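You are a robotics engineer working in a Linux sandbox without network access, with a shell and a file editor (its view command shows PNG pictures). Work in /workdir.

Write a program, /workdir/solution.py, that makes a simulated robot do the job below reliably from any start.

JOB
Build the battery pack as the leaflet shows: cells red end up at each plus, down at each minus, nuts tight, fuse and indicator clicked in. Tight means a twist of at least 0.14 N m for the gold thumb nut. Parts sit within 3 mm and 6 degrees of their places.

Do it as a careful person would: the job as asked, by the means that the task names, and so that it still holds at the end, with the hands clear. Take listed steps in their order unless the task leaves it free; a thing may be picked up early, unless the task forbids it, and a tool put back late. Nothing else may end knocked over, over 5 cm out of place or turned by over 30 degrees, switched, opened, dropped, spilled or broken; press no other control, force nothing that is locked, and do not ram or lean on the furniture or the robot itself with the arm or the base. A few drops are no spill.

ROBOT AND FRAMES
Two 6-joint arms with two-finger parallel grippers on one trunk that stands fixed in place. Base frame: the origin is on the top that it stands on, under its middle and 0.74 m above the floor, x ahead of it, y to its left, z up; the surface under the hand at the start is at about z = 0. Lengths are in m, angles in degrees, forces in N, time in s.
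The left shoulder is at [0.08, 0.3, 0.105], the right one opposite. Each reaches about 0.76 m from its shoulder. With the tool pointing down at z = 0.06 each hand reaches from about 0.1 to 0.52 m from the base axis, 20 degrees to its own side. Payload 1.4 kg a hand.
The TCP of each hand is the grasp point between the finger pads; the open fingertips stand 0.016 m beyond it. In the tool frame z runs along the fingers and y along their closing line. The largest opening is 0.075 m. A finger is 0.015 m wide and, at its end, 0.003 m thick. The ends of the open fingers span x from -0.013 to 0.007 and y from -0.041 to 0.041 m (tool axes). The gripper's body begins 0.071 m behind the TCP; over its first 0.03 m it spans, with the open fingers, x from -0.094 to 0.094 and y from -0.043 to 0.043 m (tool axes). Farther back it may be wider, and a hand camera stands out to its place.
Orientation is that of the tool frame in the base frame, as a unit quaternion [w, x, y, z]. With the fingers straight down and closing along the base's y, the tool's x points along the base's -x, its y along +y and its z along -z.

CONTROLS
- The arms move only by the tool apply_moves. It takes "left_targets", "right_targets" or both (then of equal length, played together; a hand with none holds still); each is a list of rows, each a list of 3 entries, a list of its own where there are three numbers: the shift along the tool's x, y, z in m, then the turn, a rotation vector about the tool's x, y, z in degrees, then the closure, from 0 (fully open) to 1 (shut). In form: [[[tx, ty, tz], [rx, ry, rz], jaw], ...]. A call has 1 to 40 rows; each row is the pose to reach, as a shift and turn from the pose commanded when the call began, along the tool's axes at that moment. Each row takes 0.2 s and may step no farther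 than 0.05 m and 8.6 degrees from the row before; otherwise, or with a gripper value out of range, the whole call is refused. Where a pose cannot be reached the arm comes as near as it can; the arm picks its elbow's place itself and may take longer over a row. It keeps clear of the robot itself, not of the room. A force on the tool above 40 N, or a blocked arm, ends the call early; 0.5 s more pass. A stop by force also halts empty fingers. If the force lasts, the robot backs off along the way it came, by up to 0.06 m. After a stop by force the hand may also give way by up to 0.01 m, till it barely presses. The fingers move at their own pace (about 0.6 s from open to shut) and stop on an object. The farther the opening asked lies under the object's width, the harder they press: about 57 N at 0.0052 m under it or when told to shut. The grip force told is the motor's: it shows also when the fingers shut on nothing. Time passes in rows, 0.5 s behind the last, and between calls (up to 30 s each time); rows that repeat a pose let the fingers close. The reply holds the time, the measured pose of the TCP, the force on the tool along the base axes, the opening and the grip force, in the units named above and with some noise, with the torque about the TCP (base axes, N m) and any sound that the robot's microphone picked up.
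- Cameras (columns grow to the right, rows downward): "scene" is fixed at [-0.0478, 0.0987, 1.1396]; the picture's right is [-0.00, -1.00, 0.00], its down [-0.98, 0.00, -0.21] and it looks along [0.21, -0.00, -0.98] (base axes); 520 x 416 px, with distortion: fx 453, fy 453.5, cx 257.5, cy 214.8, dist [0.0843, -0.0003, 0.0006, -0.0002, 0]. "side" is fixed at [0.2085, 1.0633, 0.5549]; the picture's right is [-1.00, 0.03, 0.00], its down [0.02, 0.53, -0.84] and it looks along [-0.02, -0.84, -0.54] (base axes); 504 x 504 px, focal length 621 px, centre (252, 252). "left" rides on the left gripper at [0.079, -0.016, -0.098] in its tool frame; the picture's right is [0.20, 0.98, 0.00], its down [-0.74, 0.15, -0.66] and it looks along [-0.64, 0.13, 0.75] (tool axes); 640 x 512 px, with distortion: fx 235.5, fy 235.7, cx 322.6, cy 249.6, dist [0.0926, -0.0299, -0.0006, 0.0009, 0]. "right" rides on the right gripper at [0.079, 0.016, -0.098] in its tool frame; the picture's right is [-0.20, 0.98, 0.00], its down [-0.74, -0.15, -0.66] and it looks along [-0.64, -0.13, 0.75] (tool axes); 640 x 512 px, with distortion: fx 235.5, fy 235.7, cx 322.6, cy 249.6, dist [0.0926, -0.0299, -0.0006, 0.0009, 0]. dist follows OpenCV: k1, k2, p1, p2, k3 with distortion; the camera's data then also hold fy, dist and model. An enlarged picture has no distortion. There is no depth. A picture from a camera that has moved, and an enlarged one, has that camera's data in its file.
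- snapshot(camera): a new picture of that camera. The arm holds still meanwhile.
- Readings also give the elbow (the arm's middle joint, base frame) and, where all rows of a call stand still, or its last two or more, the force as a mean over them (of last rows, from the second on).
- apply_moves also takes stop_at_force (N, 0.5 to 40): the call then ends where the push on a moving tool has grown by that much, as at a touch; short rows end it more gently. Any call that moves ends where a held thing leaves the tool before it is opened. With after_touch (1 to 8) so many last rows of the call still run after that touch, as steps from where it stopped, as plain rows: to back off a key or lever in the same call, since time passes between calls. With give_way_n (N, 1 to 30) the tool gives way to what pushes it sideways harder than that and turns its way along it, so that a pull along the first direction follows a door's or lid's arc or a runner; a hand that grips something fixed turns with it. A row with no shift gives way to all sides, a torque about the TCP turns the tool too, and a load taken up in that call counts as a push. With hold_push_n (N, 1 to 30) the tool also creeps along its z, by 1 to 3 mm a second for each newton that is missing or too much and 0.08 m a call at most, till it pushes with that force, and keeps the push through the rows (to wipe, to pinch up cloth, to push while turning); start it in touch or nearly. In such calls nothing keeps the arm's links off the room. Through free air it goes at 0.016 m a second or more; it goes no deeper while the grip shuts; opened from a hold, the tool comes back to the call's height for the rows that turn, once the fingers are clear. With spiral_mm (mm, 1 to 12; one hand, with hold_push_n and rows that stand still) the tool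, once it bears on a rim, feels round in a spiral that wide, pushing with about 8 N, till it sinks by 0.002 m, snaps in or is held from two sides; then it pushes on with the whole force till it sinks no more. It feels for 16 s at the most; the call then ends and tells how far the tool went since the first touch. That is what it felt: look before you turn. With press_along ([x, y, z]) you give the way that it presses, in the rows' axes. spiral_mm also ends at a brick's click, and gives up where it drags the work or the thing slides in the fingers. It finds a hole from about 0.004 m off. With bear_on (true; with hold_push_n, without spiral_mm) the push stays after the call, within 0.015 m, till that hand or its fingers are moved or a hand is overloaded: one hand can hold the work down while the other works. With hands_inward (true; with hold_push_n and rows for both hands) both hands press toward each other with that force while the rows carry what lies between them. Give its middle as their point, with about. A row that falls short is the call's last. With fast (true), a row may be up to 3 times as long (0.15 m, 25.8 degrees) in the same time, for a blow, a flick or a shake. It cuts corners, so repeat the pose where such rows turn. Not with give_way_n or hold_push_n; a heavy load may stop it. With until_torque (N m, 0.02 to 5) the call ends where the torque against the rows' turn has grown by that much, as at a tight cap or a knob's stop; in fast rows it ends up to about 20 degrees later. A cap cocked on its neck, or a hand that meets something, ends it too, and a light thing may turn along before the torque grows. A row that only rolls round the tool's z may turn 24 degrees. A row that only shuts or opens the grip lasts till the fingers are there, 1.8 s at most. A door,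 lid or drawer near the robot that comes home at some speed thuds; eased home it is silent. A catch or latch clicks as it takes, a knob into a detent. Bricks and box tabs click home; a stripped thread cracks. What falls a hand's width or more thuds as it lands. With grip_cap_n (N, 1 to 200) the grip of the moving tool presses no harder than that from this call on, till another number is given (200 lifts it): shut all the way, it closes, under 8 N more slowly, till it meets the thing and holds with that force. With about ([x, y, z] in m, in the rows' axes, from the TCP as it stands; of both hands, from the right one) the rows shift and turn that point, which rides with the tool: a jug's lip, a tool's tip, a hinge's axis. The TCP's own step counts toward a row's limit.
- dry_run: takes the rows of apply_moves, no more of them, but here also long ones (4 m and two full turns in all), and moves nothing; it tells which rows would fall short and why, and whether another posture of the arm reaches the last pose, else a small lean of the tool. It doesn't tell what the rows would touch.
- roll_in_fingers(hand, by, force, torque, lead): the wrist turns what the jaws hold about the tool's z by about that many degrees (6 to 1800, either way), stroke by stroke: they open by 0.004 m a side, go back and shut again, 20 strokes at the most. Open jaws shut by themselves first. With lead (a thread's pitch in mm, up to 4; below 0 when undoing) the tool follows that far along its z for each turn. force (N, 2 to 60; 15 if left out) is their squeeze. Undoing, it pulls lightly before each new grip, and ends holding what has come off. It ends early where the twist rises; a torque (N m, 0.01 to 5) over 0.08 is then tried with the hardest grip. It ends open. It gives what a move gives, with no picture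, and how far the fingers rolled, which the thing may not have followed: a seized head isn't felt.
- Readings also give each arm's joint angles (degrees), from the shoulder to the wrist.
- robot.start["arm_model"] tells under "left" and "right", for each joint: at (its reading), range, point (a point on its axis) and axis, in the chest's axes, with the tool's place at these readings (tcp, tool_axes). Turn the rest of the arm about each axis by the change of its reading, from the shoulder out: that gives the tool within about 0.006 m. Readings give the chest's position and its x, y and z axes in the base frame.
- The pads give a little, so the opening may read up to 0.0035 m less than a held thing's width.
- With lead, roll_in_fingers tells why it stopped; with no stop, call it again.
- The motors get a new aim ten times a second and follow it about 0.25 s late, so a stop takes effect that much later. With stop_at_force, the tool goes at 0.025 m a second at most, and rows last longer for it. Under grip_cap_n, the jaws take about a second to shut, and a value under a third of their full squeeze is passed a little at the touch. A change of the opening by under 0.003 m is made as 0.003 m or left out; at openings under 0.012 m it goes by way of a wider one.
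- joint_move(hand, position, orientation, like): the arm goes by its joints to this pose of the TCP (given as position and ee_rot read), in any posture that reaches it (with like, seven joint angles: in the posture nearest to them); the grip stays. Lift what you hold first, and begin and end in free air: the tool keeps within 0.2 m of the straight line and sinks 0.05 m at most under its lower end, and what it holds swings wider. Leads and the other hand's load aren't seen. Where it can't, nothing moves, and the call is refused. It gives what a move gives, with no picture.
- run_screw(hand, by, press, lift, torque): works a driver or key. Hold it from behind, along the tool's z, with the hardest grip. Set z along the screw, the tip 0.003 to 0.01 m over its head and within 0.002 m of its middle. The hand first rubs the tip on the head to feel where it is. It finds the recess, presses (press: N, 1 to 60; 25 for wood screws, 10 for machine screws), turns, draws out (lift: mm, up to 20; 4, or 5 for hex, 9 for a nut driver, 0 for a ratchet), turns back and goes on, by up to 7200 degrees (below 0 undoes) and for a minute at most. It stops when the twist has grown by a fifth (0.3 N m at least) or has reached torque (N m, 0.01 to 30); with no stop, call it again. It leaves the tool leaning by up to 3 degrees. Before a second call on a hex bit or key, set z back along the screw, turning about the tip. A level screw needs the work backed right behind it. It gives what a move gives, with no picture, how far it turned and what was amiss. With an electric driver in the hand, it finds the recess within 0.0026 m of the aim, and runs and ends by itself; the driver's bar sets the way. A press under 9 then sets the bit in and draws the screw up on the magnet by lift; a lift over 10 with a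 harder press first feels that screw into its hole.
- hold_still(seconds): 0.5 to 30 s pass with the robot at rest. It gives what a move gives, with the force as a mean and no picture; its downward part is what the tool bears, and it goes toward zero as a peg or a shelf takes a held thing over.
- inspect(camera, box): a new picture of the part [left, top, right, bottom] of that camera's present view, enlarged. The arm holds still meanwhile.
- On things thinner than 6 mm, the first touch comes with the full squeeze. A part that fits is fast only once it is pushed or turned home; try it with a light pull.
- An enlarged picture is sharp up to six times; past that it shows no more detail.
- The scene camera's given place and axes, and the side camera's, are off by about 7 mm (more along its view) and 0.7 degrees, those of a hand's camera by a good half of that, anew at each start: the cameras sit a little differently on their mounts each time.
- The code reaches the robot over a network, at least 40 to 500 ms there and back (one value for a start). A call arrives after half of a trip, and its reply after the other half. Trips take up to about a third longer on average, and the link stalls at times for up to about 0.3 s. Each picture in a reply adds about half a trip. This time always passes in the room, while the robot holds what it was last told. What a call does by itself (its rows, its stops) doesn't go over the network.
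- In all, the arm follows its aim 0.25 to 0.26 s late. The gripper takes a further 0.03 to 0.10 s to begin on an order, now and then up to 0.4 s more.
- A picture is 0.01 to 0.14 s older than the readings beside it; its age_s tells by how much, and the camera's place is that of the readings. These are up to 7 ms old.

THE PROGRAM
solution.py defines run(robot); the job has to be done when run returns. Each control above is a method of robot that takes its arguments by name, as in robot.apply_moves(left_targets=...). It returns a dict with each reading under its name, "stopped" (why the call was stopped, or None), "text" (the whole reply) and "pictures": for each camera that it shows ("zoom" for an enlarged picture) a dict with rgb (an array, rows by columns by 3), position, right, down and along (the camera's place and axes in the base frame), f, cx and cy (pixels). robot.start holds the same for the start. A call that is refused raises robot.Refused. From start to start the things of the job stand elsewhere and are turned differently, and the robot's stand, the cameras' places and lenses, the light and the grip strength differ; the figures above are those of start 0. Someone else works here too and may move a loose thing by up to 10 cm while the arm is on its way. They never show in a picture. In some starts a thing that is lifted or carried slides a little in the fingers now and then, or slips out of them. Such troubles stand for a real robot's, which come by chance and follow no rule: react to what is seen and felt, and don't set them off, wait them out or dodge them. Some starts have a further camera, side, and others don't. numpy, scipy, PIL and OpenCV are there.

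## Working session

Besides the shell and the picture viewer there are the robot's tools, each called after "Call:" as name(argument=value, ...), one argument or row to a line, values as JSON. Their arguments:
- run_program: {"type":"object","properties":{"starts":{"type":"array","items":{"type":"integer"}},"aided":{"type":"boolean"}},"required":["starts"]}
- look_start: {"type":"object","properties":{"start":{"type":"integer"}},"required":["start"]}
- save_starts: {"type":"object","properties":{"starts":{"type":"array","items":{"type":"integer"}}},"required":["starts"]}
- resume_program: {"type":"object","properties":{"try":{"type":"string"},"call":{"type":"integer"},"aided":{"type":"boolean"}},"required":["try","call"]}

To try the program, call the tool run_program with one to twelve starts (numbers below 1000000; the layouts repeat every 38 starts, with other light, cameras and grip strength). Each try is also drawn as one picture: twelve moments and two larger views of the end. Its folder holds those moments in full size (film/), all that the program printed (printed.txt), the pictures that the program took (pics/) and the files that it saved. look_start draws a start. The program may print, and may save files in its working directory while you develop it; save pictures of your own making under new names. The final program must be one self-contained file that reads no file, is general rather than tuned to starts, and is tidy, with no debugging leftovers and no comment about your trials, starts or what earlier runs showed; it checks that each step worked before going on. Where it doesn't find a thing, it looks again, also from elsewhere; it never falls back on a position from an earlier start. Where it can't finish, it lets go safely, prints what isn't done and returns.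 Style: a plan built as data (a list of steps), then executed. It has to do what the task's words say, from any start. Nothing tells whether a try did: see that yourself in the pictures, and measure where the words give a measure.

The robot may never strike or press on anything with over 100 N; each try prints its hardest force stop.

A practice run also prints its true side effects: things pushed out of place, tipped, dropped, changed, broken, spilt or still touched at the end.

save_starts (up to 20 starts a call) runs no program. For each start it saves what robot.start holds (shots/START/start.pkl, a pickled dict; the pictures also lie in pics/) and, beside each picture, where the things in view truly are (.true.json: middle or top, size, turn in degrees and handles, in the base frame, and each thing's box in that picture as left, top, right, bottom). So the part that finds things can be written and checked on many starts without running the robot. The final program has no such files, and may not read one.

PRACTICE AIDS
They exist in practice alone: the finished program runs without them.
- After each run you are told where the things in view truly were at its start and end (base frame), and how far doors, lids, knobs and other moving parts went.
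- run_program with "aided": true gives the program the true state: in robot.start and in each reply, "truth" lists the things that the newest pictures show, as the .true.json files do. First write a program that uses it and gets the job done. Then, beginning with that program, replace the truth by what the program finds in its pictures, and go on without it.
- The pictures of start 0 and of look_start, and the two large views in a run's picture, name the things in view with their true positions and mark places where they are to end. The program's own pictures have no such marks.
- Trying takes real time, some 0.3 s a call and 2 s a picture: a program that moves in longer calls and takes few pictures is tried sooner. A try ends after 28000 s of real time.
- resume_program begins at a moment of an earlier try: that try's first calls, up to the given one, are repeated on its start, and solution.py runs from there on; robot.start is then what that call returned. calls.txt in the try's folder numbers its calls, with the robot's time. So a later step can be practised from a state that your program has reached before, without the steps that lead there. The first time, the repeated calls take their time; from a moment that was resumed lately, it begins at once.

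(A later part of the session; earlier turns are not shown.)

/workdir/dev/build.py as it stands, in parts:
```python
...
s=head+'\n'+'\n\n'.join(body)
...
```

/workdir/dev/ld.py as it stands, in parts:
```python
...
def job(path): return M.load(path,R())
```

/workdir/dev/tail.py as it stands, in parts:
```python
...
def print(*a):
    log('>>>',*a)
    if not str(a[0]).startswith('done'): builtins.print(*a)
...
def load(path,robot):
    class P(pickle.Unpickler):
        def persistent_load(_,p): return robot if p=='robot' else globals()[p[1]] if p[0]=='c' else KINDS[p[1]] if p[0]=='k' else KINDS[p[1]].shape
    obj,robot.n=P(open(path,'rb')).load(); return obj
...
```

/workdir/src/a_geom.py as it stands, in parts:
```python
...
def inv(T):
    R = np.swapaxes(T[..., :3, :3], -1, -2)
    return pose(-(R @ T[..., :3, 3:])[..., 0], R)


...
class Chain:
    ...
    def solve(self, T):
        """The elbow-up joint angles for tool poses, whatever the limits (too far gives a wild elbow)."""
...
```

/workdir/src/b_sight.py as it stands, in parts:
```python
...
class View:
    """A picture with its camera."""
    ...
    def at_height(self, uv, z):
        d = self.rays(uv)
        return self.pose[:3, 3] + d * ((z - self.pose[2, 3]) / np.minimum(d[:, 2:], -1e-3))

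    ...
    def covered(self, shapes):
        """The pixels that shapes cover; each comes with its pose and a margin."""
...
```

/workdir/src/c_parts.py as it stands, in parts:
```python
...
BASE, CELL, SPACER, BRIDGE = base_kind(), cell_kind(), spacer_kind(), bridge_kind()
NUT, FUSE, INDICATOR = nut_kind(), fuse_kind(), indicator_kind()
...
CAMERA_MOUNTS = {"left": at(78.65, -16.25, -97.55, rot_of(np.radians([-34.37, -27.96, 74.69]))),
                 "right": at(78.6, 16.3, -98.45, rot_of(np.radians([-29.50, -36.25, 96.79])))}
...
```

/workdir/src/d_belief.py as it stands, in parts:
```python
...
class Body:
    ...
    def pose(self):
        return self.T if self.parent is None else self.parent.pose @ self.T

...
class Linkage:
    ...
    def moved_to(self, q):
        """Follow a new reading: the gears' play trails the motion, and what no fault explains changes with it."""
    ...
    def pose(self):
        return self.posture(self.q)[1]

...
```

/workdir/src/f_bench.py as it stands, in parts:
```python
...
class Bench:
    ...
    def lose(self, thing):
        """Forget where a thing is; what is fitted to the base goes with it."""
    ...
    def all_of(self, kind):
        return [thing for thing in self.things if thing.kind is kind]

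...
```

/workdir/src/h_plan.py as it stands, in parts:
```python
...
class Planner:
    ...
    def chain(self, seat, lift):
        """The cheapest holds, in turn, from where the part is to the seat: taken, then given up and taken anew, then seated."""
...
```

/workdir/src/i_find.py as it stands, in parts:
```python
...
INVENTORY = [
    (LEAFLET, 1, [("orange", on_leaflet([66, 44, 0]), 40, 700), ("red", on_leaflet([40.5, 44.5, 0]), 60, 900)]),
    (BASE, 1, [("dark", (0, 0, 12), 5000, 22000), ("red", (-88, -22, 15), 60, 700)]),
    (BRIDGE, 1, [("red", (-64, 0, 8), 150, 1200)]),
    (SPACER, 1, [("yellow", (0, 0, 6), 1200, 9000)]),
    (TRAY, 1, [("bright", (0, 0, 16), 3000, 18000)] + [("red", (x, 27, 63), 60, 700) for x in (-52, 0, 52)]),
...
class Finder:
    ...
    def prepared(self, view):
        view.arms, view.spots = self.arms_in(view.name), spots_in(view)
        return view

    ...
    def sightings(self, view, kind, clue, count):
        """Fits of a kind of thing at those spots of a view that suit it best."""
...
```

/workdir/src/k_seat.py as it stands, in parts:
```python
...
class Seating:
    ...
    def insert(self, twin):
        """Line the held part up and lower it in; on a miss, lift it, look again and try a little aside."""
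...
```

View /workdir/view/m.png

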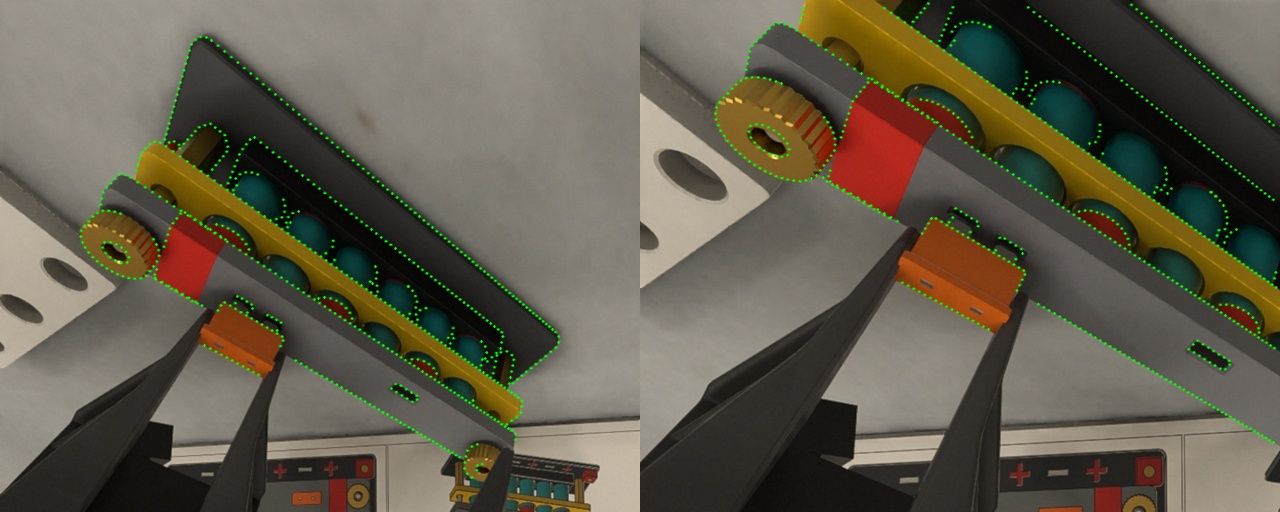

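View /workdir/view/m2.png

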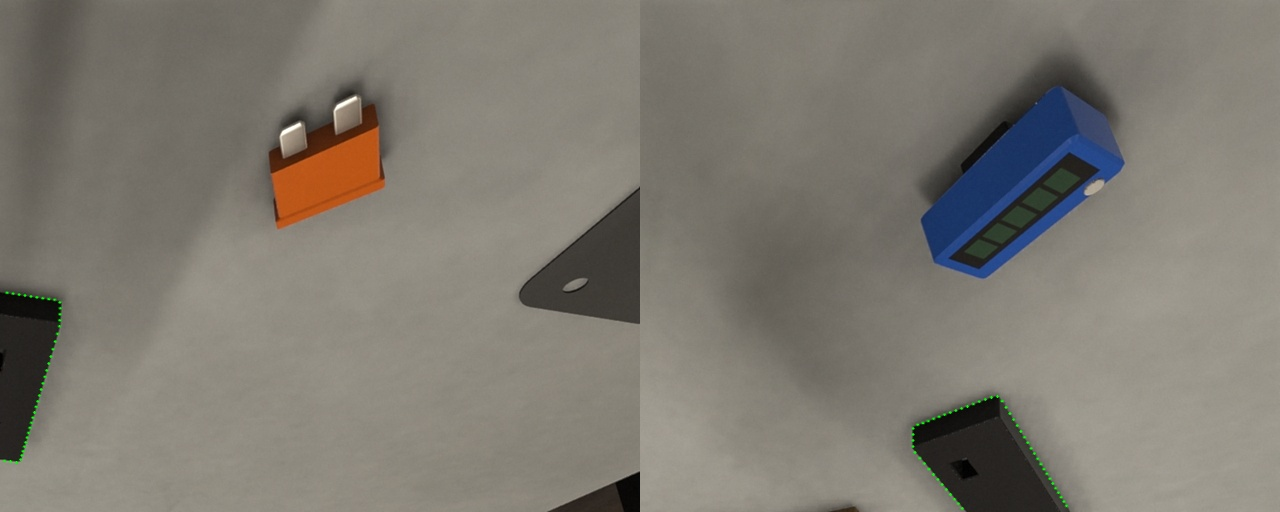

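```bash
cd /workdir && cat src/i_find.py; ls runs/036_start0/*.pkl | tr '\n' ' ' | sed 's#runs/036_start0/##g'; ls runs/036_start0/pics | tail -5
```

```text
from h_plan import *

# ------------------------------------------------------- finding the things

HUES = {"red": (-14, 11), "orange": (11, 33), "yellow": (33, 70), "blue": (198, 245)}
WORK_RADIUS = 0.53
REST_HEIGHT, REST_SPAN, IN_TRAY, IN_HOLDER = 0.016, 0.07, 0.004, 0.003
FIXTURES = (LEAFLET, TRAY, HOLDER, REST)

# What is looked for: the kind, how many, and the spots that give it away (colour, place on it in mm, area in mm2).
INVENTORY = [
    (LEAFLET, 1, [("orange", on_leaflet([66, 44, 0]), 40, 700), ("red", on_leaflet([40.5, 44.5, 0]), 60, 900)]),
    (BASE, 1, [("dark", (0, 0, 12), 5000, 22000), ("red", (-88, -22, 15), 60, 700)]),
    (BRIDGE, 1, [("red", (-64, 0, 8), 150, 1200)]),
    (SPACER, 1, [("yellow", (0, 0, 6), 1200, 9000)]),
    (TRAY, 1, [("bright", (0, 0, 16), 3000, 18000)] + [("red", (x, 27, 63), 60, 700) for x in (-52, 0, 52)]),
    (CELL, 6, [("red", (0, 0, 60), 50, 800)]),
    (INDICATOR, 1, [("blue", (0, 0, 13), 100, 1500)]),
    (FUSE, 1, [("orange", (0, 0, 15.5), 60, 800)]),
    (HOLDER, 1, [("dark", (0, 0, 8), 1200, 6000)]),
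    (NUT, 2, [("yellow", (0, 0, 9), 30, 700), ("bright", (0, 0, 13), 60, 600), ("dark", (0, 0, 13), 8, 150)]),
]


def tints(view):
    """The picture's hue, saturation and value, with the table's colour taken as white."""
    uv = view.project(GROUND[(GROUND[..., 0] > 0.1) & (GROUND[..., 0] < 0.45)])
    column, row = uv[view.within(uv)].astype(int).T
    table = np.median(view.smooth[row, column], 0) if len(row) else view.smooth.mean((0, 1))
    return np.moveaxis(cv2.cvtColor(view.smooth / np.maximum(table, 1), cv2.COLOR_RGB2HSV), 2, 0)


def spots_in(view):
    """For each colour, the middles of its patches and their areas (square radians)."""
    hue, saturation, value = tints(view)
    level = value / np.maximum(cv2.resize(ndimage.median_filter(value[::16, ::16], 21), value.shape[::-1]), 0.01)
    masks = {name: ((hue - low) % 360 < high - low) & (saturation > 0.3) & (value > 0.15) for name, (low, high) in HUES.items()}
    masks.update(dark=(level < 0.6) & (saturation < 0.5), bright=level > 1.12)
    spots = {}
    for name, mask in masks.items():
        mask = cv2.morphologyEx(mask.astype(np.uint8), cv2.MORPH_OPEN, np.ones((3, 3)))
        _, _, stats, middles = cv2.connectedComponentsWithStats(mask)
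        spots[name] = (middles[1:], stats[1:, cv2.CC_STAT_AREA] / view.f.prod())
    return spots


def on_ground(view, mask):
    """For each cell of the ground, whether it lies in a mask of the view or outside the picture."""
    uv = view.project(GROUND.reshape(-1, 3)).reshape(*GROUND.shape[:2], 2)
    size = max(round(view.f[0] / 180), 1)
    return (sample(cv2.blur(mask.astype(np.float32), (size, size)), uv) > 0.3) | ~view.within(uv, size + 3)


def unlike_table(view):
    """The pixels that show anything but bare table."""
    _, saturation, value = tints(view)
    log = np.log(value + 0.05)
    return (saturation > 0.22) | (np.abs(log) > 0.7) | (cv2.morphologyEx(log, cv2.MORPH_GRADIENT, np.ones((5, 5))) > 0.22)


def lying_spread(kind, T, shift, yaw, disturbed=False):
    """How a thing on the bench may be off a pose: by a shift (mm) and a yaw (degrees), and a little in its lie."""
    rise, lean = {LEAFLET: (4.0, 1.5), FUSE: (1.5, 4.0), INDICATOR: (2.0, 5.0), CELL: (1.0, 0.3)}.get(kind, (0.5, 0.3))
    if disturbed and kind.grips:
        rise, lean = max(rise, 3.0), max(lean, 3.0)
    upright = kind.round and abs(T[2, 2]) > 0.9
    return spread_of((shift, shift, rise), (lean, lean, 0.01 if upright else yaw), T[:3, :3])


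class Sighting:
    """A fit in a view, the share of the outline that was in sight, and how unusual that way of lying is."""

    def __init__(self, view, fit, share, oddity):
        self.view, self.fit = view, fit
        self.merit = fit.score * min(share / 0.7, 1) - oddity


class Finder:
    """Finds things in wide views by their colours and outlines."""

    def __init__(self, bench, eyes):
        self.bench, self.eyes = bench, eyes
        self.disturbed = False

    def arms_in(self, name):
        return [(shape, T, grow if name in CAMERA_MOUNTS else 0.012) for shape, T, grow in self.eyes.arm_hiders(self.bench.arms, name)]

    def prepared(self, view):
        view.arms, view.spots = self.arms_in(view.name), spots_in(view)
        return view

    def wanting(self, kind, count):
        return count - len(self.bench.all_of(kind))

    def missing(self):
        return [kind for kind, count, _ in INVENTORY if self.wanting(kind, count)]

    def hiders(self, view, thing=None):
        found = [(other.shape, other.pose, 0.001) for other in self.bench.things if other is not thing] + view.arms
        return [(shape, inv(view.pose) @ T, grow) for shape, T, grow in found]

    def over(self, kind, point):
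        """Whether a point is above a fixture."""
        return any((np.abs(carry(inv(fixture.pose), point))[:2] < fixture.shape.half[:2]).all() for fixture in self.bench.all_of(kind))

    def lies(self, kind):
        """The ways in which a kind of thing may lie, the usual ones first, and how odd each is."""
        usual = [pose()] if kind in FIXTURES + (BASE,) else kind.rests[:1] + [pose(IN_HOLDER * Z)] * (kind is FUSE)
        return [(lie, 0.0) for lie in usual] + [(lie, 0.04) for lie in kind.rests[1:] if self.disturbed]

    def perch(self, kind, T):
        """The height of what a thing at the pose T stands on."""
        if kind in (SPACER, BRIDGE):
            return REST_HEIGHT if self.over(REST, T[:3, 3]) or not self.bench.all_of(REST) else 0.0
        return IN_TRAY if kind is CELL and T[2, 2] > 0.9 and self.over(TRAY, T[:3, 3]) else 0.0

    def guesses(self, view, kind, point, uv):
        """Poses that put a point of a thing at a pixel, with their spreads and oddities."""
        step = min(math.degrees(0.016 / kind.shape.radius), 30)
        A = adjoint(pose(point * (X if kind is LEAFLET else 1)))
        for lie, oddity in self.lies(kind):
            upright = kind.round and abs(lie[2, 2]) > 0.9
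            whole = 180 if len(kind.twins) == 2 and abs(lie[2, 2]) > 0.9 and not point[:2].any() else 360
            for yaw in (-98, -90, -82) if kind is LEAFLET else (0,) if upright else np.arange(0, whole, step):
                T = spin(Z, yaw) @ lie
                for _ in range(2):
                    T = raised(T, lie[2, 3] + self.perch(kind, T) - T[2, 3])
                    T = shifted(T, view.at_height(uv, carry(T, point)[2])[0] - carry(T, point))
                spread = lying_spread(kind, T, 2 + 30 * min(kind.shape.radius, 0.1), max(step / 3, 3), self.disturbed)
                yield T, A @ spread @ A.T, oddity

    def looks_of(self, kind):
        """A kind's shape; for the base, with what has been fitted to it."""
        riders = [(inv(base.pose) @ thing.pose, thing.shape) for base, things in self.bench.lost.items()
                  if base.kind is kind for thing in things]
        return Shape(kind.shape.solids + [Solid(carry(T, solid.corners) / MM, solid.cue) for T, shape in riders
                                          for solid in shape.solids], kind.shape.marks)

    def sightings(self, view, kind, clue, count):
        """Fits of a kind of thing at those spots of a view that suit it best."""
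        colour, point, least, most = clue
        point, (middles, areas) = np.array(point) * MM, view.spots[colour]
        places = view.at_height(middles, point[2])
        far = np.linalg.norm(places - view.pose[:3, 3], axis=1)
        sizes = areas * far ** 2 / MM ** 2
        taken = view.covered([(thing.shape, thing.pose, 0.001) for thing in self.bench.things if thing.kind not in FIXTURES[1:]])
        likely = (sizes > least) & (sizes < most) & ~taken[middles[:, 1].astype(int), middles[:, 0].astype(int)]
        likely &= (places[:, 0] > -0.02) & (places[:, 0] < 0.7)
        for base in self.bench.all_of(BASE):
            likely &= np.linalg.norm(places - base.pose[:3, 3], axis=1) < WORK_RADIUS
        shape, options = self.looks_of(kind), []
        for k in np.flatnonzero(likely):
            part = view.around(middles[k], (2 * kind.shape.radius + 0.02) * view.f[0] / far[k] + 10)
            trials = {}
            for T, spread, oddity in self.guesses(view, kind, point, middles[k]):
                fitter = Fitter(part, shape, inv(view.pose) @ T, spread)
                trials.setdefault(round(T[2, 2], 1), []).append((fitter.scatter(fitter.guess, 1.0, 120)[1].max(), oddity, fitter))
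            options += [trial for group in trials.values() for trial in sorted(group, key=lambda trial: -trial[0])[:3]]
        hiders, found = self.hiders(view), []
        for _, oddity, fitter in sorted(options, key=lambda option: -option[0])[:(3 * count + 4) * (1 + self.disturbed)]:
            fit = fit_shape(fitter.view, shape, fitter.guess, 2 * fitter.spread, hiders)
            found.append(Sighting(view, fit, fit.count / max(len(outlines(fitter.view, shape, fit.T)[0]), 1), oddity))
        return found

    def clashes(self, kind, T):
        """Whether a thing at that pose would be inside another."""
        inside = carry(T, kind.shape.middle + 0.3 * (kind.shape.corners - kind.shape.middle))
        return any(other.shape.distance(carry(inv(other.pose), inside), FAR).min() < -0.002 for other in self.bench.things)

    def take_in(self, kind, sighting):
        camera, T = self.eyes.cameras[sighting.view.name], sighting.view.pose @ sighting.fit.T
        thing = self.bench.add(kind, T, lying_spread(kind, T, 40, 20, self.disturbed))
        self.bench.belief.learn(lambda: camera.frame().inverse() @ thing.frame(), tempered(sighting.fit, kind.shape))
        thing.examined = not self.disturbed and kind not in (FUSE, INDICATOR)
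        return thing

    def search(self, views):
        """Look in the views for all that is still wanting; gives what was found."""
        new = []
        for kind, count, clues in INVENTORY:
            for clue in clues:
                if not self.wanting(kind, count):
                    break
                for view in views:
                    view.pose = self.eyes.cameras[view.name].pose
                found = [sighting for view in views for sighting in self.sightings(view, kind, clue, self.wanting(kind, count))]
                found.sort(key=lambda sighting: -sighting.merit)
                self.note(kind, clue, found)
                for sighting in found:
                    if (self.wanting(kind, count) and sighting.merit > (GOOD_FIT if kind in (SPACER, TRAY, LEAFLET) else SURE_FIT)
                            and not self.clashes(kind, sighting.view.pose @ sighting.fit.T)):
                        new.append(self.take_in(kind, sighting))
            if kind is BASE and self.wanting(kind, count):
                break
        self.place_rest()
        return new

    def place_rest(self):
        """The rest is known from the two frames that lie on it."""
        frames = self.bench.all_of(SPACER) + self.bench.all_of(BRIDGE)
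        if len(frames) == 2 and not self.bench.all_of(REST):
            spacer, bridge = frames
            side = np.sign((inv(bridge.pose) @ spacer.pose)[1, 3])
            rest = self.bench.add(REST, pose((0, side * REST_SPAN / 2, -REST_HEIGHT)), spread_of((1.5, 1.5, 0.3), 0.3))
            rest.parent = bridge
            rest.attach(None)

    def map_clutter(self, views):
        """Mark as out of bounds whatever else stands on the bench, and what could not be seen."""
        bench, shape = self.bench, GROUND.shape[:2]
        away = np.ones(shape, bool)
        cells = (corners_of([thing for thing in bench.things if thing.kind is not LEAFLET]) - GROUND[0, 0])[:, :2] / GRID
        away[tuple(np.clip(np.rint(cells), 0, np.array(shape) - 1).astype(int).T)] = False
        apart = ndimage.distance_transform_edt(away) * GRID
        odd, shaded, known = np.ones(shape, bool), np.ones(shape, bool), np.zeros(shape, bool)
        for view in views:
            view.pose = self.eyes.cameras[view.name].pose
            arms = view.covered(view.arms + [(POLE, pose(), 0.02)])
            outside = on_ground(view, np.zeros_like(arms))
            odd &= on_ground(view, unlike_table(view) | arms)
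            shaded &= on_ground(view, arms) & ~outside
            known |= on_ground(view, view.covered([(thing.shape, thing.pose, 0.012) for thing in bench.things])) & ~outside
        bench.bare = (~odd | known) & (apart < 0.2)
        odd &= ~known & (apart > 0.08) & (GROUND[..., 0] > 0.1)
        for arm in bench.arms:
            odd &= np.linalg.norm(GROUND - arm.chain.foot, axis=2) > 0.15
        labels = ndimage.label(odd & ~shaded | ndimage.binary_closing(odd & ~shaded, iterations=2))[0]
        areas = np.bincount(labels.ravel())[labels] * GRID ** 2
        heights = np.where((labels > 0) & (areas > 2.5e-4), np.minimum(0.6 * np.sqrt(areas) + 0.01, 0.1), 0.04 * (odd & shaded))
        bench.clutter = Terrain(np.maximum(heights, backdrop(0.52) * (apart > 0.1)))

    def note(self, *_):
        pass
m0169_cel.pkl m0170_cel.pkl m0188_cel.pkl m0229_cel.pkl m0274_cel.pkl m0386_bas.pkl m0386_cel.pkl m0387_cel.pkl m0395_cel.pkl m0404_cel.pkl m0410_cel.pkl m1070_bas.pkl m1144_cel.pkl m1147_bri.pkl m1154_bas.pkl m1154_bri.pkl m1158_fus.pkl m1168_bas.pkl m1168_bri.pkl m1181_bas.pkl m1181_bri.pkl m1193_bas.pkl m1193_bri.pkl m1201_bri.pkl s10_1041.pkl s10_1071.pkl s11_1056.pkl s13_1086.pkl s14_1201.pkl s1_68.pkl s2_112.pkl s3_140.pkl s4_188.pkl s5_238.pkl s6_294.pkl s7_329.pkl s8_364.pkl s9_497.pkl 979_zoom.png
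986_zoom.json
986_zoom.png
993_zoom.json
993_zoom.png
```

```bash
cd /workdir && cat dev/ld.py; sed -n 1,110p src/b_sight.py; ls runs/036_start0/pics | grep -E "^(1088|1087|1226|1225)"; cat runs/036_start0/pics/1088_zoom.json
```

```text
import sys,os,types,pickle
os.chdir('/tmp')
src=open('/workdir/solution.py').read()
M=types.ModuleType('M'); sys.modules['M']=M; exec(compile(src,'solution.py','exec'),M.__dict__)
globals().update({k:v for k,v in M.__dict__.items() if not k.startswith('__') and k!='print'})
os.chdir('/workdir')
class R:
    n=0;t=0
def job(path): return M.load(path,R())
import copy
import math

import cv2
import numpy as np
from scipy.linalg import block_diag
from scipy.spatial import ConvexHull

from a_geom import *

# ------------------------------------------------------------------- sight

# What rises from outside an outline to inside it: weights for log red, green and blue, and its full value.
CUES = {"red": (1.3, -1.3, 0, 1.3), "teal": (-1.4, 1.4, 0, 1.1), "yellow": (0.6, 0.6, -1.2, 1.5),
        "gold": (0.2, 2.2, -2.4, 1.6), "orange": (1.1, 0, -1.1, 0.9), "blue": (-1.1, 0, 1.1, 0.9),
        "green": (-3.0, 3.0, 0, 9), "hole": (-0.6, -0.6, 1.2, 1.5), "dark": (-0.9, -0.9, -0.9, 99),
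        "bright": (0.9, 0.9, 0.9, 99), "any": (0, 0, 0, 0), "none": (0, 0, 0, 0)}
GLARE = math.log(218 + 12)
EDGE_TRUST = 0.3
EDGE_SWELL = 0.6


class View:
    """A picture with its camera."""

    def __init__(self, picture):
        self.rgb = picture["rgb"]
        axes = np.array([picture["right"], picture["down"], picture["along"]], float).T
        u, _, vt = np.linalg.svd(axes)
        self.told = pose(picture["position"], u @ vt)
        self.pose = self.told
        self.f = np.array([picture["f"], picture.get("fy", picture["f"])], float)
        self.c = np.array([picture["cx"], picture["cy"]], float)
        self.dist = np.array(picture.get("dist", np.zeros(5)), float)
        self.size = np.array(self.rgb.shape[1::-1])
        self.smooth = cv2.GaussianBlur(self.rgb.astype(np.float32), (0, 0), 0.8)

    def pixels(self, points):
        """Pixels of points given in the camera's frame."""
        x = points[:, :2] / np.maximum(points[:, 2:], 1e-3)
        if self.dist.any():
            r2 = np.minimum((x * x).sum(1, keepdims=True), 3.0)
            x = x * (1 + self.dist[0] * r2 + self.dist[1] * r2 * r2)
        return x * self.f + self.c

    def project(self, points):
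        return self.pixels(carry(inv(self.pose), np.atleast_2d(points)))

    def rays(self, uv):
        """Directions in the base frame through pixels."""
        seen = (np.atleast_2d(np.asarray(uv, float)) - self.c) / self.f
        x = seen
        for _ in range(8 if self.dist.any() else 0):
            r2 = np.minimum((x * x).sum(1, keepdims=True), 3.0)
            x = seen / (1 + self.dist[0] * r2 + self.dist[1] * r2 * r2)
        return np.c_[x, np.ones(len(x))] @ self.pose[:3, :3].T

    def at_height(self, uv, z):
        d = self.rays(uv)
        return self.pose[:3, 3] + d * ((z - self.pose[2, 3]) / np.minimum(d[:, 2:], -1e-3))

    def within(self, uv, margin=0):
        return ((uv >= margin) & (uv <= self.size - 1 - margin)).all(-1)

    def around(self, uv, reach):
        """The part of the view within so many pixels of a pixel."""
        (left, top), (right, bottom) = np.clip([uv - reach, uv + reach], 0, self.size).astype(int)
        part = copy.copy(self)
        part.smooth, part.c = self.smooth[top:bottom, left:right], self.c - [left, top]
        part.size = np.array([right - left, bottom - top])
        return part

    def covered(self, shapes):
        """The pixels that shapes cover; each comes with its pose and a margin."""
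        mask = np.zeros(self.size[::-1], np.uint8)
        for shape, T, grow in shapes:
            for solid in shape.solids:
                local = carry(inv(self.pose) @ T, solid.corners)
                if local[:, 2].min() > 0.02:
                    hull = cv2.convexHull(np.clip(self.pixels(local), -9999, 9999).astype(np.int32))
                    cv2.fillConvexPoly(mask, hull, 1)
                    cv2.polylines(mask, [hull], True, 1, int(2 * grow * self.f[0] / local[:, 2].mean()) + 1)
        return mask > 0


class Solid:
    """A convex piece of a thing, given by its corners in mm."""

    def __init__(self, corners, cue):
        self.corners = np.asarray(corners, float) * MM
        self.cue = cue
        self.hull = ConvexHull(self.corners)
        self.planes = np.unique(self.hull.equations.round(7), axis=0)
        self.middle = (self.corners.min(0) + self.corners.max(0)) / 2
        self.half = self.corners.max(0) - self.middle
        self.radius = np.linalg.norm(self.corners - self.middle, axis=1).max()

    def distance(self, points, far):
        """How far points are outside it, at the least; exact enough up to far."""
        d = np.linalg.norm(np.maximum(np.abs(points - self.middle) - self.half, 0), axis=1)
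        near = d < far
        if near.any():
            faces = (points[near] @ self.planes[:, :3].T + self.planes[:, 3]).max(1)
            d[near] = np.where(d[near] > 0, np.maximum(d[near], faces), faces)
        return d

    def skin(self, spacing):
        """Points all over its surface, its corners first."""
        points = [self.corners]
        for a, b, c in self.corners[self.hull.simplices]:
1088_zoom.json
1088_zoom.png
{"position": [0.4124, 0.248, 0.2019], "right": [-0.7145, -0.6984, -0.0406], "down": [-0.5652, 0.542, 0.6219], "along": [-0.4124, 0.4673, -0.7821], "f": 645.1, "cx": 319.3, "cy": 363.7, "age_s": 0.04}
```

```bash
cd /workdir && cat > /tmp/t1.py <<'E'
import sys; sys.path.insert(0,'/workdir/dev')
from ld import *
import json
from PIL import Image
j=job('/workdir/runs/036_start0/s13_1086.pkl')
p=json.load(open('runs/036_start0/pics/1088_zoom.json')); p['rgb']=np.array(Image.open('runs/036_start0/pics/1088_zoom.png').convert('RGB'))
v=View(p); arm=j.bench.arms[0]; arm.moved_to(arm.chain.solve(v.told@inv(CAMERA_MOUNTS['left'])))
v.name='left'; v.pose=arm.camera.pose
fuse=j.bench.all_of(FUSE)[0]; print(fuse.pose[:3,3]); j.bench.lose(fuse)
v=j.finder.prepared(v)
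print(v.spots['orange'])
for th in j.bench.things:
    print(th.kind.name, v.covered([(th.shape,th.pose,0.001)]).mean())
print(j.finder.sightings(v,FUSE,INVENTORY[7][2][0],1))
mid,a=v.spots['orange']; pl=v.at_height(mid,0.0155); print(pl,a*np.linalg.norm(pl-v.pose[:3,3],axis=1)**2*1e6, j.bench.all_of(BASE)[0].pose[:3,3])
E
OMP_NUM_THREADS=1 python3 /tmp/t1.py
```

```text
[0.2  0.37 0.  ]
(array([[612.5 , 232.5 ],
       [602.88, 235.33],
       [607.  , 240.  ],
       [315.8 , 249.8 ],
       [339.69, 255.83],
       [340.  , 262.  ],
       [ 17.17, 405.67],
       [ 25.  , 407.  ],
       [ 92.  , 424.  ],
       [ 22.11, 435.16],
       [ 23.32, 463.56],
       [  0.5 , 441.  ],
       [ 75.54, 453.68]]), array([0., 0., 0., 0., 0., 0., 0., 0., 0., 0., 0., 0., 0.]))
leaflet 0.0
base 0.182379150390625
bridge 0.2072052001953125
spacer 0.1641357421875
cell tray 0.0
cell 0.0252838134765625
cell 0.0
cell 0.0536041259765625
cell 0.0
cell 0.0007080078125
cell 0.045751953125
indicator 0.0
fuse holder 0.0101654052734375
nut 0.0
nut 0.0518524169921875
rest 0.046185302734375
[<M.Sighting object at 0x7fa0805b8440>, <M.Sighting object at 0x7fa0805a4b90>, <M.Sighting object at 0x7fa0805a4cd0>, <M.Sighting object at 0x7fa0805acb00>, <M.Sighting object at 0x7fa0805acc30>, <M.Sighting object at 0x7fa0805529f0>, <M.Sighting object at 0x7fa080509f20>, <M.Sighting object at 0x7fa08050a030>, <M.Sighting object at 0x7fa0804fec50>]
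[[0.3  0.27 0.02]
 [0.3  0.27 0.02]
 [0.3  0.27 0.02]
 [0.36 0.34 0.02]
 [0.35 0.34 0.02]
 [0.35 0.34 0.02]
 [0.39 0.48 0.02]
 [0.39 0.47 0.02]
 [0.37 0.46 0.02]
 [0.38 0.49 0.02]
 [0.37 0.5  0.02]
 [0.39 0.5  0.02]
 [0.36 0.48 0.02]] [  2.02   4.14   1.14   2.16   3.17   1.     3.4    1.69   1.66   3.9  344.31   1.29  28.17] [ 0.34  0.24 -0.  ]
```

```bash
cd /workdir && grep -n -E "^ *(108[6-9]|122[4-7])\b" runs/036_start0/calls.txt | cut -c1-200; ls runs/036_start0/pics | sort -n | awk -F_ '$1>1080 && $1<1130' | grep png | tr '\n' ' '
```

```text
1086:1086 1563.2 s apply_moves
1087:1087 1565.8 s apply_moves
1088:1088 1566.0 s inspect
1089:1089 1567.5 s hold_still
1224:1224 1779.7 s apply_moves
1225:1225 1782.1 s apply_moves
1226:1226 1782.4 s inspect
1227:1227 1783.9 s hold_still
1088_zoom.png 1100_zoom.png 1102_zoom.png 1106_zoom.png 1108_zoom.png 1118_zoom.png 1121_zoom.png 1123_zoom.png 
```

```bash
cd /workdir && cat > /tmp/t1.py <<'E'
import sys,glob; sys.path.insert(0,'/workdir/dev')
from ld import *
import json
from PIL import Image
ref=cv2.imread('runs/036_start0/f1088.jpg').astype(float)
best=min((np.abs(im-ref).mean(),f) for f in glob.glob('runs/036_start0/pics/*zoom.png') for im in [cv2.imread(f)] if im.shape==ref.shape); print(best)
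f=best[1]
j=job('/workdir/runs/036_start0/s13_1086.pkl')
p=json.load(open(f[:-3]+'json')); p['rgb']=np.array(Image.open(f).convert('RGB'))
v=View(p); arm=j.bench.arms[0]; arm.moved_to(arm.chain.solve(v.told@inv(CAMERA_MOUNTS['left'])))
v.name='left'; v.pose=arm.camera.pose
fuse=j.bench.all_of(FUSE)[0]; print(fuse.pose[:3,3]); j.bench.lose(fuse)
v=j.finder.prepared(v)
print(v.spots['orange'])
for th in j.bench.things:
    print(th.kind.name, v.covered([(th.shape,th.pose,0.001)]).mean())
print([s.merit for s in j.finder.sightings(v,FUSE,INVENTORY[7][2][0],1)])
mid,a=v.spots['orange']; pl=v.at_height(mid,0.0155); print(pl,a*np.linalg.norm(pl-v.pose[:3,3],axis=1)**2*1e6, j.bench.all_of(BASE)[0].pose[:3,3])
E
OMP_NUM_THREADS=1 python3 /tmp/t1.py
```

```text
(np.float64(0.8718983968098958), 'runs/036_start0/pics/1152_zoom.png')
[0.2  0.37 0.  ]
(array([[327.2, 170.3]]), array([0.02]))
leaflet 0.0
base 0.0
bridge 0.0
spacer 0.0
cell tray 0.0
cell 0.0
cell 0.0
cell 0.0
cell 0.0
cell 0.0
cell 0.0
indicator 0.0
fuse holder 0.0242462158203125
nut 0.0
nut 0.0
rest 0.0
[]
[[0.2  0.38 0.02]] [972.64] [ 0.34  0.24 -0.  ]
```

```bash
cd /workdir && grep -E "stroke|!!|>>>|STEP" runs/036_start22/log.txt | tail -50 | cut -c1-260; grep -E "stroke" runs/036_start0/log.txt | cut -c1-150 | awk 'NR%3==0' | head -40
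```

```text
c524 t773     stroke 240 h 3.79 [0.] l tilt 0
c533 t787     stroke 240 h 3.07 [0.03] l tilt 0
c542 t801     stroke 240 h 2.44 [0.02] l tilt 0
c551 t815     stroke 240 h 1.81 [0.07] l tilt 0
c560 t829     stroke 240 h 1.14 [-0.02] l tilt 0
c569 t842     stroke 240 h 0.56 [0.05] l tilt 0
c578 t856     stroke 240 h -0.02 [0.02] l tilt 0
c587 t870     stroke 208 h -0.25 [0.14] l tilt 0
c594 t880     stroke 125 h -0.19 [0.12] l tilt 0
c599 t888     stroke 146 h -0.19 [0.1] l tilt 0
c606 t899     stroke 146 h -0.23 [0.06] l tilt 0
c612 t908     stroke 133 h -0.22 [0.03] l tilt 0
c619 t918     stroke 135 h -0.21 [0.15] l tilt 0
c626 t929     stroke 141 h -0.20 [0.11] l tilt 0
c633 t939     stroke 143 h -0.19 [0.08] l tilt 0
c640 t949     stroke 148 h -0.17 [0.08] l tilt 0
c640 t949 >>> nut 2 on its stud: the nut does not run down
c658 t974     stroke 196 h -0.24 [0.08] l tilt 0
c665 t984     stroke 129 h -0.21 [0.13] l tilt 0
c672 t994     stroke 139 h -0.16 [0.1] l tilt 0
c681 t1006     stroke 159 h -0.07 [0.1] l tilt 0
c690 t1019     stroke 190 h -0.28 [0.1] l tilt 0
c697 t1029     stroke 113 h -0.21 [0.12] l tilt 0
c704 t1039     stroke 140 h -0.19 [0.07] l tilt 0
c711 t1049     stroke 147 h -0.29 [0.08] l tilt 0
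c718 t1059     stroke 112 h -0.24 [0.08] l tilt 0
c725 t1069     stroke 128 h -0.26 [0.08] l tilt 0
c732 t1079     stroke 121 h -0.18 [0.05] l tilt 0
c741 t1091     stroke 151 h -0.19 [0.13] l tilt 0
c748 t1101     stroke 146 h -0.23 [0.12] l tilt 0
c755 t1112     stroke 134 h -0.28 [0.06] l tilt 0
c762 t1121     stroke 114 h -0.21 [0.14] l tilt 0
c769 t1132     stroke 138 h -0.40 [0.08] l tilt 0
c774 t1139     stroke 71 h -0.42 [0.1] l tilt 0
c774 t1139 >>> nut 2 on its stud: the nut does not run down
c790 t1159     stroke 105 h -0.21 [0.11] l tilt 0
c794 t1167    !! apply_moves {} stopped in row 9 (left hand): the held thing left the tool; the commanded pose is now the measured one
c794 t1167 >>> nut 2 on its stud: the left arm was stopped: stopped in row 9 (left hand): the held thing left the tool; the commanded pose is now the measured one
c809 t1192    !! apply_moves {} stopped in row 2 (left hand): the held thing left the tool; the commanded pose is now the measured one
c809 t1192 >>> nut 2 on its stud: the left arm was stopped: stopped in row 2 (left hand): the held thing left the tool; the commanded pose is now the measured one
c825 t1218    !! apply_moves {} stopped in row 2 (left hand): the held thing left the tool; the commanded pose is now the measured one
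c825 t1218 >>> nut 2 on its stud: the left arm was stopped: stopped in row 2 (left hand): the held thing left the tool; the commanded pose is now the measured one
c841 t1244    !! apply_moves {} stopped in row 9 (left hand): the held thing left the tool; the commanded pose is now the measured one
c841 t1244 >>> nut 2 on its stud: the left arm was stopped: stopped in row 9 (left hand): the held thing left the tool; the commanded pose is now the measured one
c857 t1270    !! apply_moves {} stopped in row 3 (left hand): the held thing left the tool; the commanded pose is now the measured one
c857 t1270 >>> nut 2 on its stud: the left arm was stopped: stopped in row 3 (left hand): the held thing left the tool; the commanded pose is now the measured one
c873 t1296    !! apply_moves {} stopped in row 3 (left hand): the held thing left the tool; the commanded pose is now the measured one
c873 t1296 >>> nut 2 on its stud: the left arm was stopped: stopped in row 3 (left hand): the held thing left the tool; the commanded pose is now the measured one
c873 t1296 >>> gave up: the left arm was stopped: stopped in row 3 (left hand): the held thing left the tool; the commanded pose is now the measured one
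c873 t1296 >>> not done: nut 2 on its stud; nut 1 tight; nut 2 tight; nut 1 tight; fuse clicked in; indicator clicked in
c444 t641     stroke 246 h 3.20 [0.03] l tilt 0
c471 t684     stroke 246 h 1.19 [0.02] l tilt 0
c496 t722     stroke 72 h -0.32 [0.09] l tilt 0
c563 t835     stroke 234 h 2.05 [0.02] l tilt 0
c590 t878     stroke 234 h 0.59 [0.05] l tilt 0
c614 t917     stroke 234 h 0.06 [0.07] l tilt 0
c641 t958     stroke 234 h -0.19 [0.12] l tilt 0
c660 t988     stroke 140 h -0.21 [0.11] l tilt 0
c683 t1021     stroke 155 h -0.23 [0.13] l tilt 0
c715 t1065     stroke 117 h -0.34 [0.09] l tilt 0
c736 t1094     stroke 112 h -0.31 [0.1] l tilt 0
c757 t1125     stroke 117 h -0.19 [0.06] l tilt 0
c777 t1155     stroke 148 h -0.35 [0.12] l tilt 0
c795 t1181     stroke 81 h -0.21 [0.05] l tilt 0
c816 t1211     stroke 96 h -0.30 [0.13] l tilt 0
c848 t1254     stroke 86 h -0.42 [0.12] l tilt 0
c869 t1282     stroke 75 h -0.41 [0.05] l tilt 0
c890 t1309     stroke 86 h -0.38 [0.15] l tilt 0
c911 t1337     stroke 84 h -0.35 [0.05] l tilt 0
c932 t1365     stroke 96 h -0.30 [0.19] l tilt 0
c962 t1405     stroke 139 h -0.48 [0.09] l tilt 0
c983 t1431     stroke 60 h -0.40 [0.1] l tilt 0
c1004 t1458     stroke 77 h -0.41 [0.12] l tilt 0
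c1025 t1485     stroke 82 h -0.48 [0.13] l tilt 0
c1085 t1561     stroke 44 h -0.60 [0.4  0.34 0.38] l tilt 0
```

```bash
cd /workdir && cat src/f_bench.py
```

```text
from scipy import ndimage

from e_arm import *

# --------------------------------------------- the bench: room and routes

FAR, ALOOF = 0.03, 0.045
JOINT_ROOM = 2.0
BERTHS = (0.009, 0.003, -0.003)
UPPER_ARM_RADII = np.array([46, 44, 40, 38, 36, 36, 36]) * MM
POLE = Shape([turned(0, 0, [(0, 45), (95, 45)], "none", 10),
              Solid(np.vstack([ring(0, 0, 90, 28, 8), ring(-190, 0, 620, 28, 8)]), "none")])
TURRET = Shape([Solid(np.vstack([oblong(-9, 0, 0, 58, 248), oblong(0, 0, 61, 84, 180)]), "none"), block(0, 0, 0, 5, 76, 204, "none"),
                turned(0, 0, [(0, 42), (105, 58), (140, 42)], "none", 12)])

GRID = 0.01
GROUND = np.stack(np.meshgrid(np.arange(0, 0.8, GRID), np.arange(-1, 1, GRID), [0.0], indexing="ij"), -1)[:, :, 0]


class Terrain:
    """Heights over the ground's grid, as one obstacle."""

    def __init__(self, heights):
        free = heights[..., None] < np.arange(GRID / 2, 0.5, GRID)
        self.field = ndimage.distance_transform_edt(free, GRID) - GRID / 2
        self.half = np.array(free.shape) * GRID / 2
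        self.middle = GROUND[0, 0] + self.half

    def distance(self, points, far):
        cells = ((points - GROUND[0, 0]) / GRID + [0.5, 0.5, 0]).astype(int)
        return np.minimum(self.field[tuple(np.clip(cells, 0, np.array(self.field.shape) - 1).T)], far)


def backdrop(foot):
    """The heights of a slope, like a leaflet's, that begins so far ahead."""
    return np.clip((GROUND[..., 0] - foot) * 1.63, 0, 0.27)


def ball_chain(joints, count=(7, 7, 3)):
    """Balls along an arm's upper arm, forearm and wrist: their middles and radii."""
    middles = [joints[..., k:k + 1, :] + np.linspace(0, 1, n)[:, None] * (joints[..., k + 1:k + 2, :] - joints[..., k:k + 1, :])
               for k, n in enumerate(count)]
    return np.concatenate(middles, -2), np.repeat(LINK_RADII, count)


def nearest(points, radii, obstacles):
    """For each batch of balls (first axis), its least room from the obstacles, up to FAR."""
    room = np.full(len(points), FAR)
    low, high = points.min(1), points.max(1)
    reach = FAR + float(np.max(radii))
    for shape, T in obstacles:
        middle, half = carry(T, shape.middle), np.abs(T[:3, :3]) @ shape.half + reach
        near = ((low < middle + half) & (high > middle - half)).all(1)
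        if near.any():
            d = shape.distance(carry(inv(T), points[near].reshape(-1, 3)), reach).reshape(-1, points.shape[1])
            room[near] = np.minimum(room[near], (d - radii).min(1))
    return room


def from_balls(points, radii, middles, sizes):
    d2 = (points ** 2).sum(-1)[..., None] - 2 * points @ np.swapaxes(middles, -1, -2) + (middles ** 2).sum(-1)[..., None, :]
    return ((np.sqrt(np.maximum(d2, 0)) - sizes).min(-1) - radii).min(-1)


def spread_over(T, points):
    return points @ np.swapaxes(T[:, :3, :3], 1, 2) + T[:, None, :3, 3]


class Bench:
    """The arms, the things round them, and the room between them."""

    def __init__(self, robot):
        self.robot = robot
        self.belief = Belief()
        self.arms = [Arm(robot, self.belief, side) for side in ("left", "right")]
        self.things, self.lost = [], {}
        self.clutter = Terrain(np.maximum(backdrop(0.4), 0.085 * (GROUND[..., 0] > 0.05)))
        self.bare = np.zeros(GROUND.shape[:2], bool)
        self.berth = BERTHS[0]
        self.rng = np.random.default_rng(0)

    def other(self, arm):
        return self.arms[arm is self.arms[0]]

    def add(self, kind, T, spread):
        """A thing is found: a new one, or one that was lost."""
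        for thing in self.lost:
            if thing.kind is kind:
                thing.reset(T, spread)
                self.things += [thing] + self.lost.pop(thing)
                return thing
        self.things.append(Thing(self.belief, kind, T, spread))
        return self.things[-1]

    def lose(self, thing):
        """Forget where a thing is; what is fitted to the base goes with it."""
        for arm in self.arms:
            if arm.held is thing:
                arm.held = None
        thing.step, thing.examined = None, False
        self.lost[thing] = self.pack()[1:] if thing.kind is BASE else []
        self.things = [other for other in self.things if other is not thing and other not in self.lost[thing]]

    def pack(self):
        return self.all_of(BASE) + [thing for thing in self.things if thing.step]

    def all_of(self, kind):
        return [thing for thing in self.things if thing.kind is kind]

    def feet(self):
        return [(TURRET, arm.ends(arm.faults)[0] @ pose(arm.chain.foot)) for arm in self.arms]

    def obstacles(self, without=()):
        return [(POLE, pose()), (self.clutter, pose())] + [(thing.shape, thing.pose) for thing in self.things if thing not in without]

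    def room(self, arm, q, opening, obstacles, load=None, mate=None):
        """The least room (m) round an arm at each of the readings q.

        load is the kind and pose of a part in its tool, mate the other arm's readings and opening."""
        joints, T = arm.posture(np.atleast_2d(q))
        skin, margins = hand_skin(arm.side, opening)
        if load is not None:
            skin = np.vstack([skin, carry(load[1], load[0].skin)])
            margins = np.r_[margins, np.zeros(len(load[0].skin))]
        points = spread_over(T, skin)
        balls, radii = ball_chain(joints)
        rooms = [(points[..., 2] - margins).min(1), nearest(points, self.berth, self.feet()),
                 from_balls(points[:, ::2], self.berth, balls[:, :7], UPPER_ARM_RADII)]
        rooms += [(np.abs(np.atleast_2d(q) - barred).max(1) - 7) * MM for barred in arm.barred]
        if mate is not None:
            other = self.other(arm)
            its_joints, its_tool = other.posture(mate[0])
            obstacles = obstacles + [(hand_shape(other.side, mate[1]), its_tool)]
            its_balls, its_skin = ball_chain(its_joints)[0], carry(its_tool, hand_skin(other.side, mate[1])[0][::4])
            aloof = np.minimum(np.arange(len(radii)) * ALOOF / 4, ALOOF)
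            rooms += [from_balls(points[:, ::4], 0, its_balls, radii + aloof), from_balls(balls, radii + aloof, its_skin, np.zeros(1)),
                      from_balls(balls, radii + ALOOF / 2, its_balls, radii)]
        rooms += [nearest(points, margins, obstacles), nearest(balls[:, 3:], radii[3:] + 0.006, obstacles)]
        return np.min(rooms, 0)

    def own_room(self, arm, q, opening):
        load = None if arm.held is None else (arm.held.kind, arm.held.T)
        other = self.other(arm)
        return self.room(arm, q, opening, self.obstacles([arm.held]), load, (other.q, other.opening))

    def free_spots(self, kind):
        """Places on the bare table where a part may be stood."""
        spots = GROUND[1::2, 1::2][ndimage.binary_erosion(self.bare, iterations=3)[1::2, 1::2]]
        spots = spots[(spots[:, 0] > 0.1) & (spots[:, 0] < 0.47)]
        room = nearest(spots[:, None] + 0.004 * Z, np.array([kind.shape.half[:2].max() + 0.02]), self.obstacles() + self.feet())
        return spots[room > 0.02][:, :2]

    def leg(self, arm, a, b):
        """Readings at short steps from a to b."""
        T = arm.chain.tool(np.linspace(a, b, 5))
        length = sum(max(far / 0.012, turn / 4.0) for far, turn in map(gap, T, T[1:]))
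        return np.linspace(a, b, math.ceil(length) + 2)

    def routes(self, arm, start, goal):
        """Chains of readings from start to goal, the plain ones first."""
        def raised(q, by):
            return q + by * np.array([0, -1, 0.12, 0.25, 0, 0])

        lifts = (0, 3, 7, 12, 20, 30)
        for a, b in sorted(((a, b) for a in lifts for b in lifts), key=lambda ab: sum(ab) + 0.3 * abs(ab[0] - ab[1])):
            yield [start, raised(start, a), raised(goal, b), goal]
        for _ in range(250):
            a, b = self.rng.choice(lifts, 2)
            via = start + self.rng.uniform(0.2, 0.8, 6) * (goal - start)
            via[1:4] = self.rng.uniform([-45, 70, 30], [15, 125, 85])
            first, last = (raised(q, by) + self.rng.normal(0, by / 4, 6) for q, by in ((start, a), (goal, b)))
            yield [start, first, via, last, goal]

    def route(self, arm, goal, opening, wanted=0.016):
        """Readings from here to the goal that keep clear of everything, and the room at each."""
        ends = np.array([arm.q, goal])
        tips, rooms = arm.chain.tool(ends), self.own_room(arm, ends, opening)
        legs, limits = {}, arm.chain.limits

        def slack(a, b):
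            key = a.tobytes() + b.tobytes()
            if key not in legs:
                q = self.leg(arm, a, b)
                T, room = arm.chain.tool(q), self.own_room(arm, q, opening)
                way = np.linalg.norm(
                    (T[:, None, :3] - tips[:, :3]) * [0.04, 0.04, 0.04, 1], axis=(2, 3))
                need = np.minimum((np.minimum(rooms, wanted) - 0.0015 + 0.15 * way).min(1), wanted)
                legs[key] = (q, room, (room - need).min())
            return legs[key]

        best = (-np.inf, None)
        for chain in self.routes(arm, arm.q, goal):
            chain[1:-1] = [np.clip(q, limits[:, 0] + JOINT_ROOM, limits[:, 1] - JOINT_ROOM) if np.abs(q - end).max() > 1e-9 else end
                           for q, end in zip(chain[1:-1], [chain[0]] * (len(chain) - 3) + [chain[-1]])]
            pairs = [(a, b) for a, b in zip(chain, chain[1:]) if a is not b]
            least = np.inf
            for a, b in sorted(pairs, key=lambda ab: np.abs(ab[0] - ab[1]).max()):
                least = min(least, slack(a, b)[2])
                if least <= best[0]:
                    break
            else:
                best = (least, [slack(a, b) for a, b in pairs])
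                if least >= 0:
                    break
        if best[0] < -0.007:
            raise Trouble(f"no clear way for the {arm.side} arm")
        return best[1]

    def travel(self, arm, goal, opening=None):
        """Take an arm to the readings goal by a clear way, slowly where there is little room."""
        arm.take_aim()
        wide = arm.opening if opening is None else int(round(opening / MM))
        aims = [arm.aim]
        legs = self.route(arm, goal, max(wide, arm.opening) if arm.held is None and wide < arm.opening - 25 else wide)
        for q, room, _ in legs:
            T = arm.chain.tool(q)
            pace = np.clip(1.6 * np.minimum(room[1:], room[:-1]), 0.012, ROW_SHIFT)
            rows = np.r_[0, np.cumsum([max(far / step, turn / min(ROW_TURN, 350 * step))
                                       for (far, turn), step in zip(map(gap, T, T[1:]), pace)])]
            share = np.interp(np.linspace(0, rows[-1], math.ceil(rows[-1] + 1e-6) + 1), rows, np.linspace(0, 1, len(q)))
            for s in share[1:]:
                aim = arm.chain.tool(q[0] + s * (q[-1] - q[0]))
                far, turn = gap(aims[-1], aim)
                aims += ([blend(aims[-1], aim, 0.5)] if far > 0.049 or turn > 8.5 else []) + [aim]
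        if opening is not None:
            arm.jaw = float(np.clip(1 - opening / FULL_OPENING, 0, 1))
        arm.trim = np.zeros(6)
        arm.follow(aims[1:])
```

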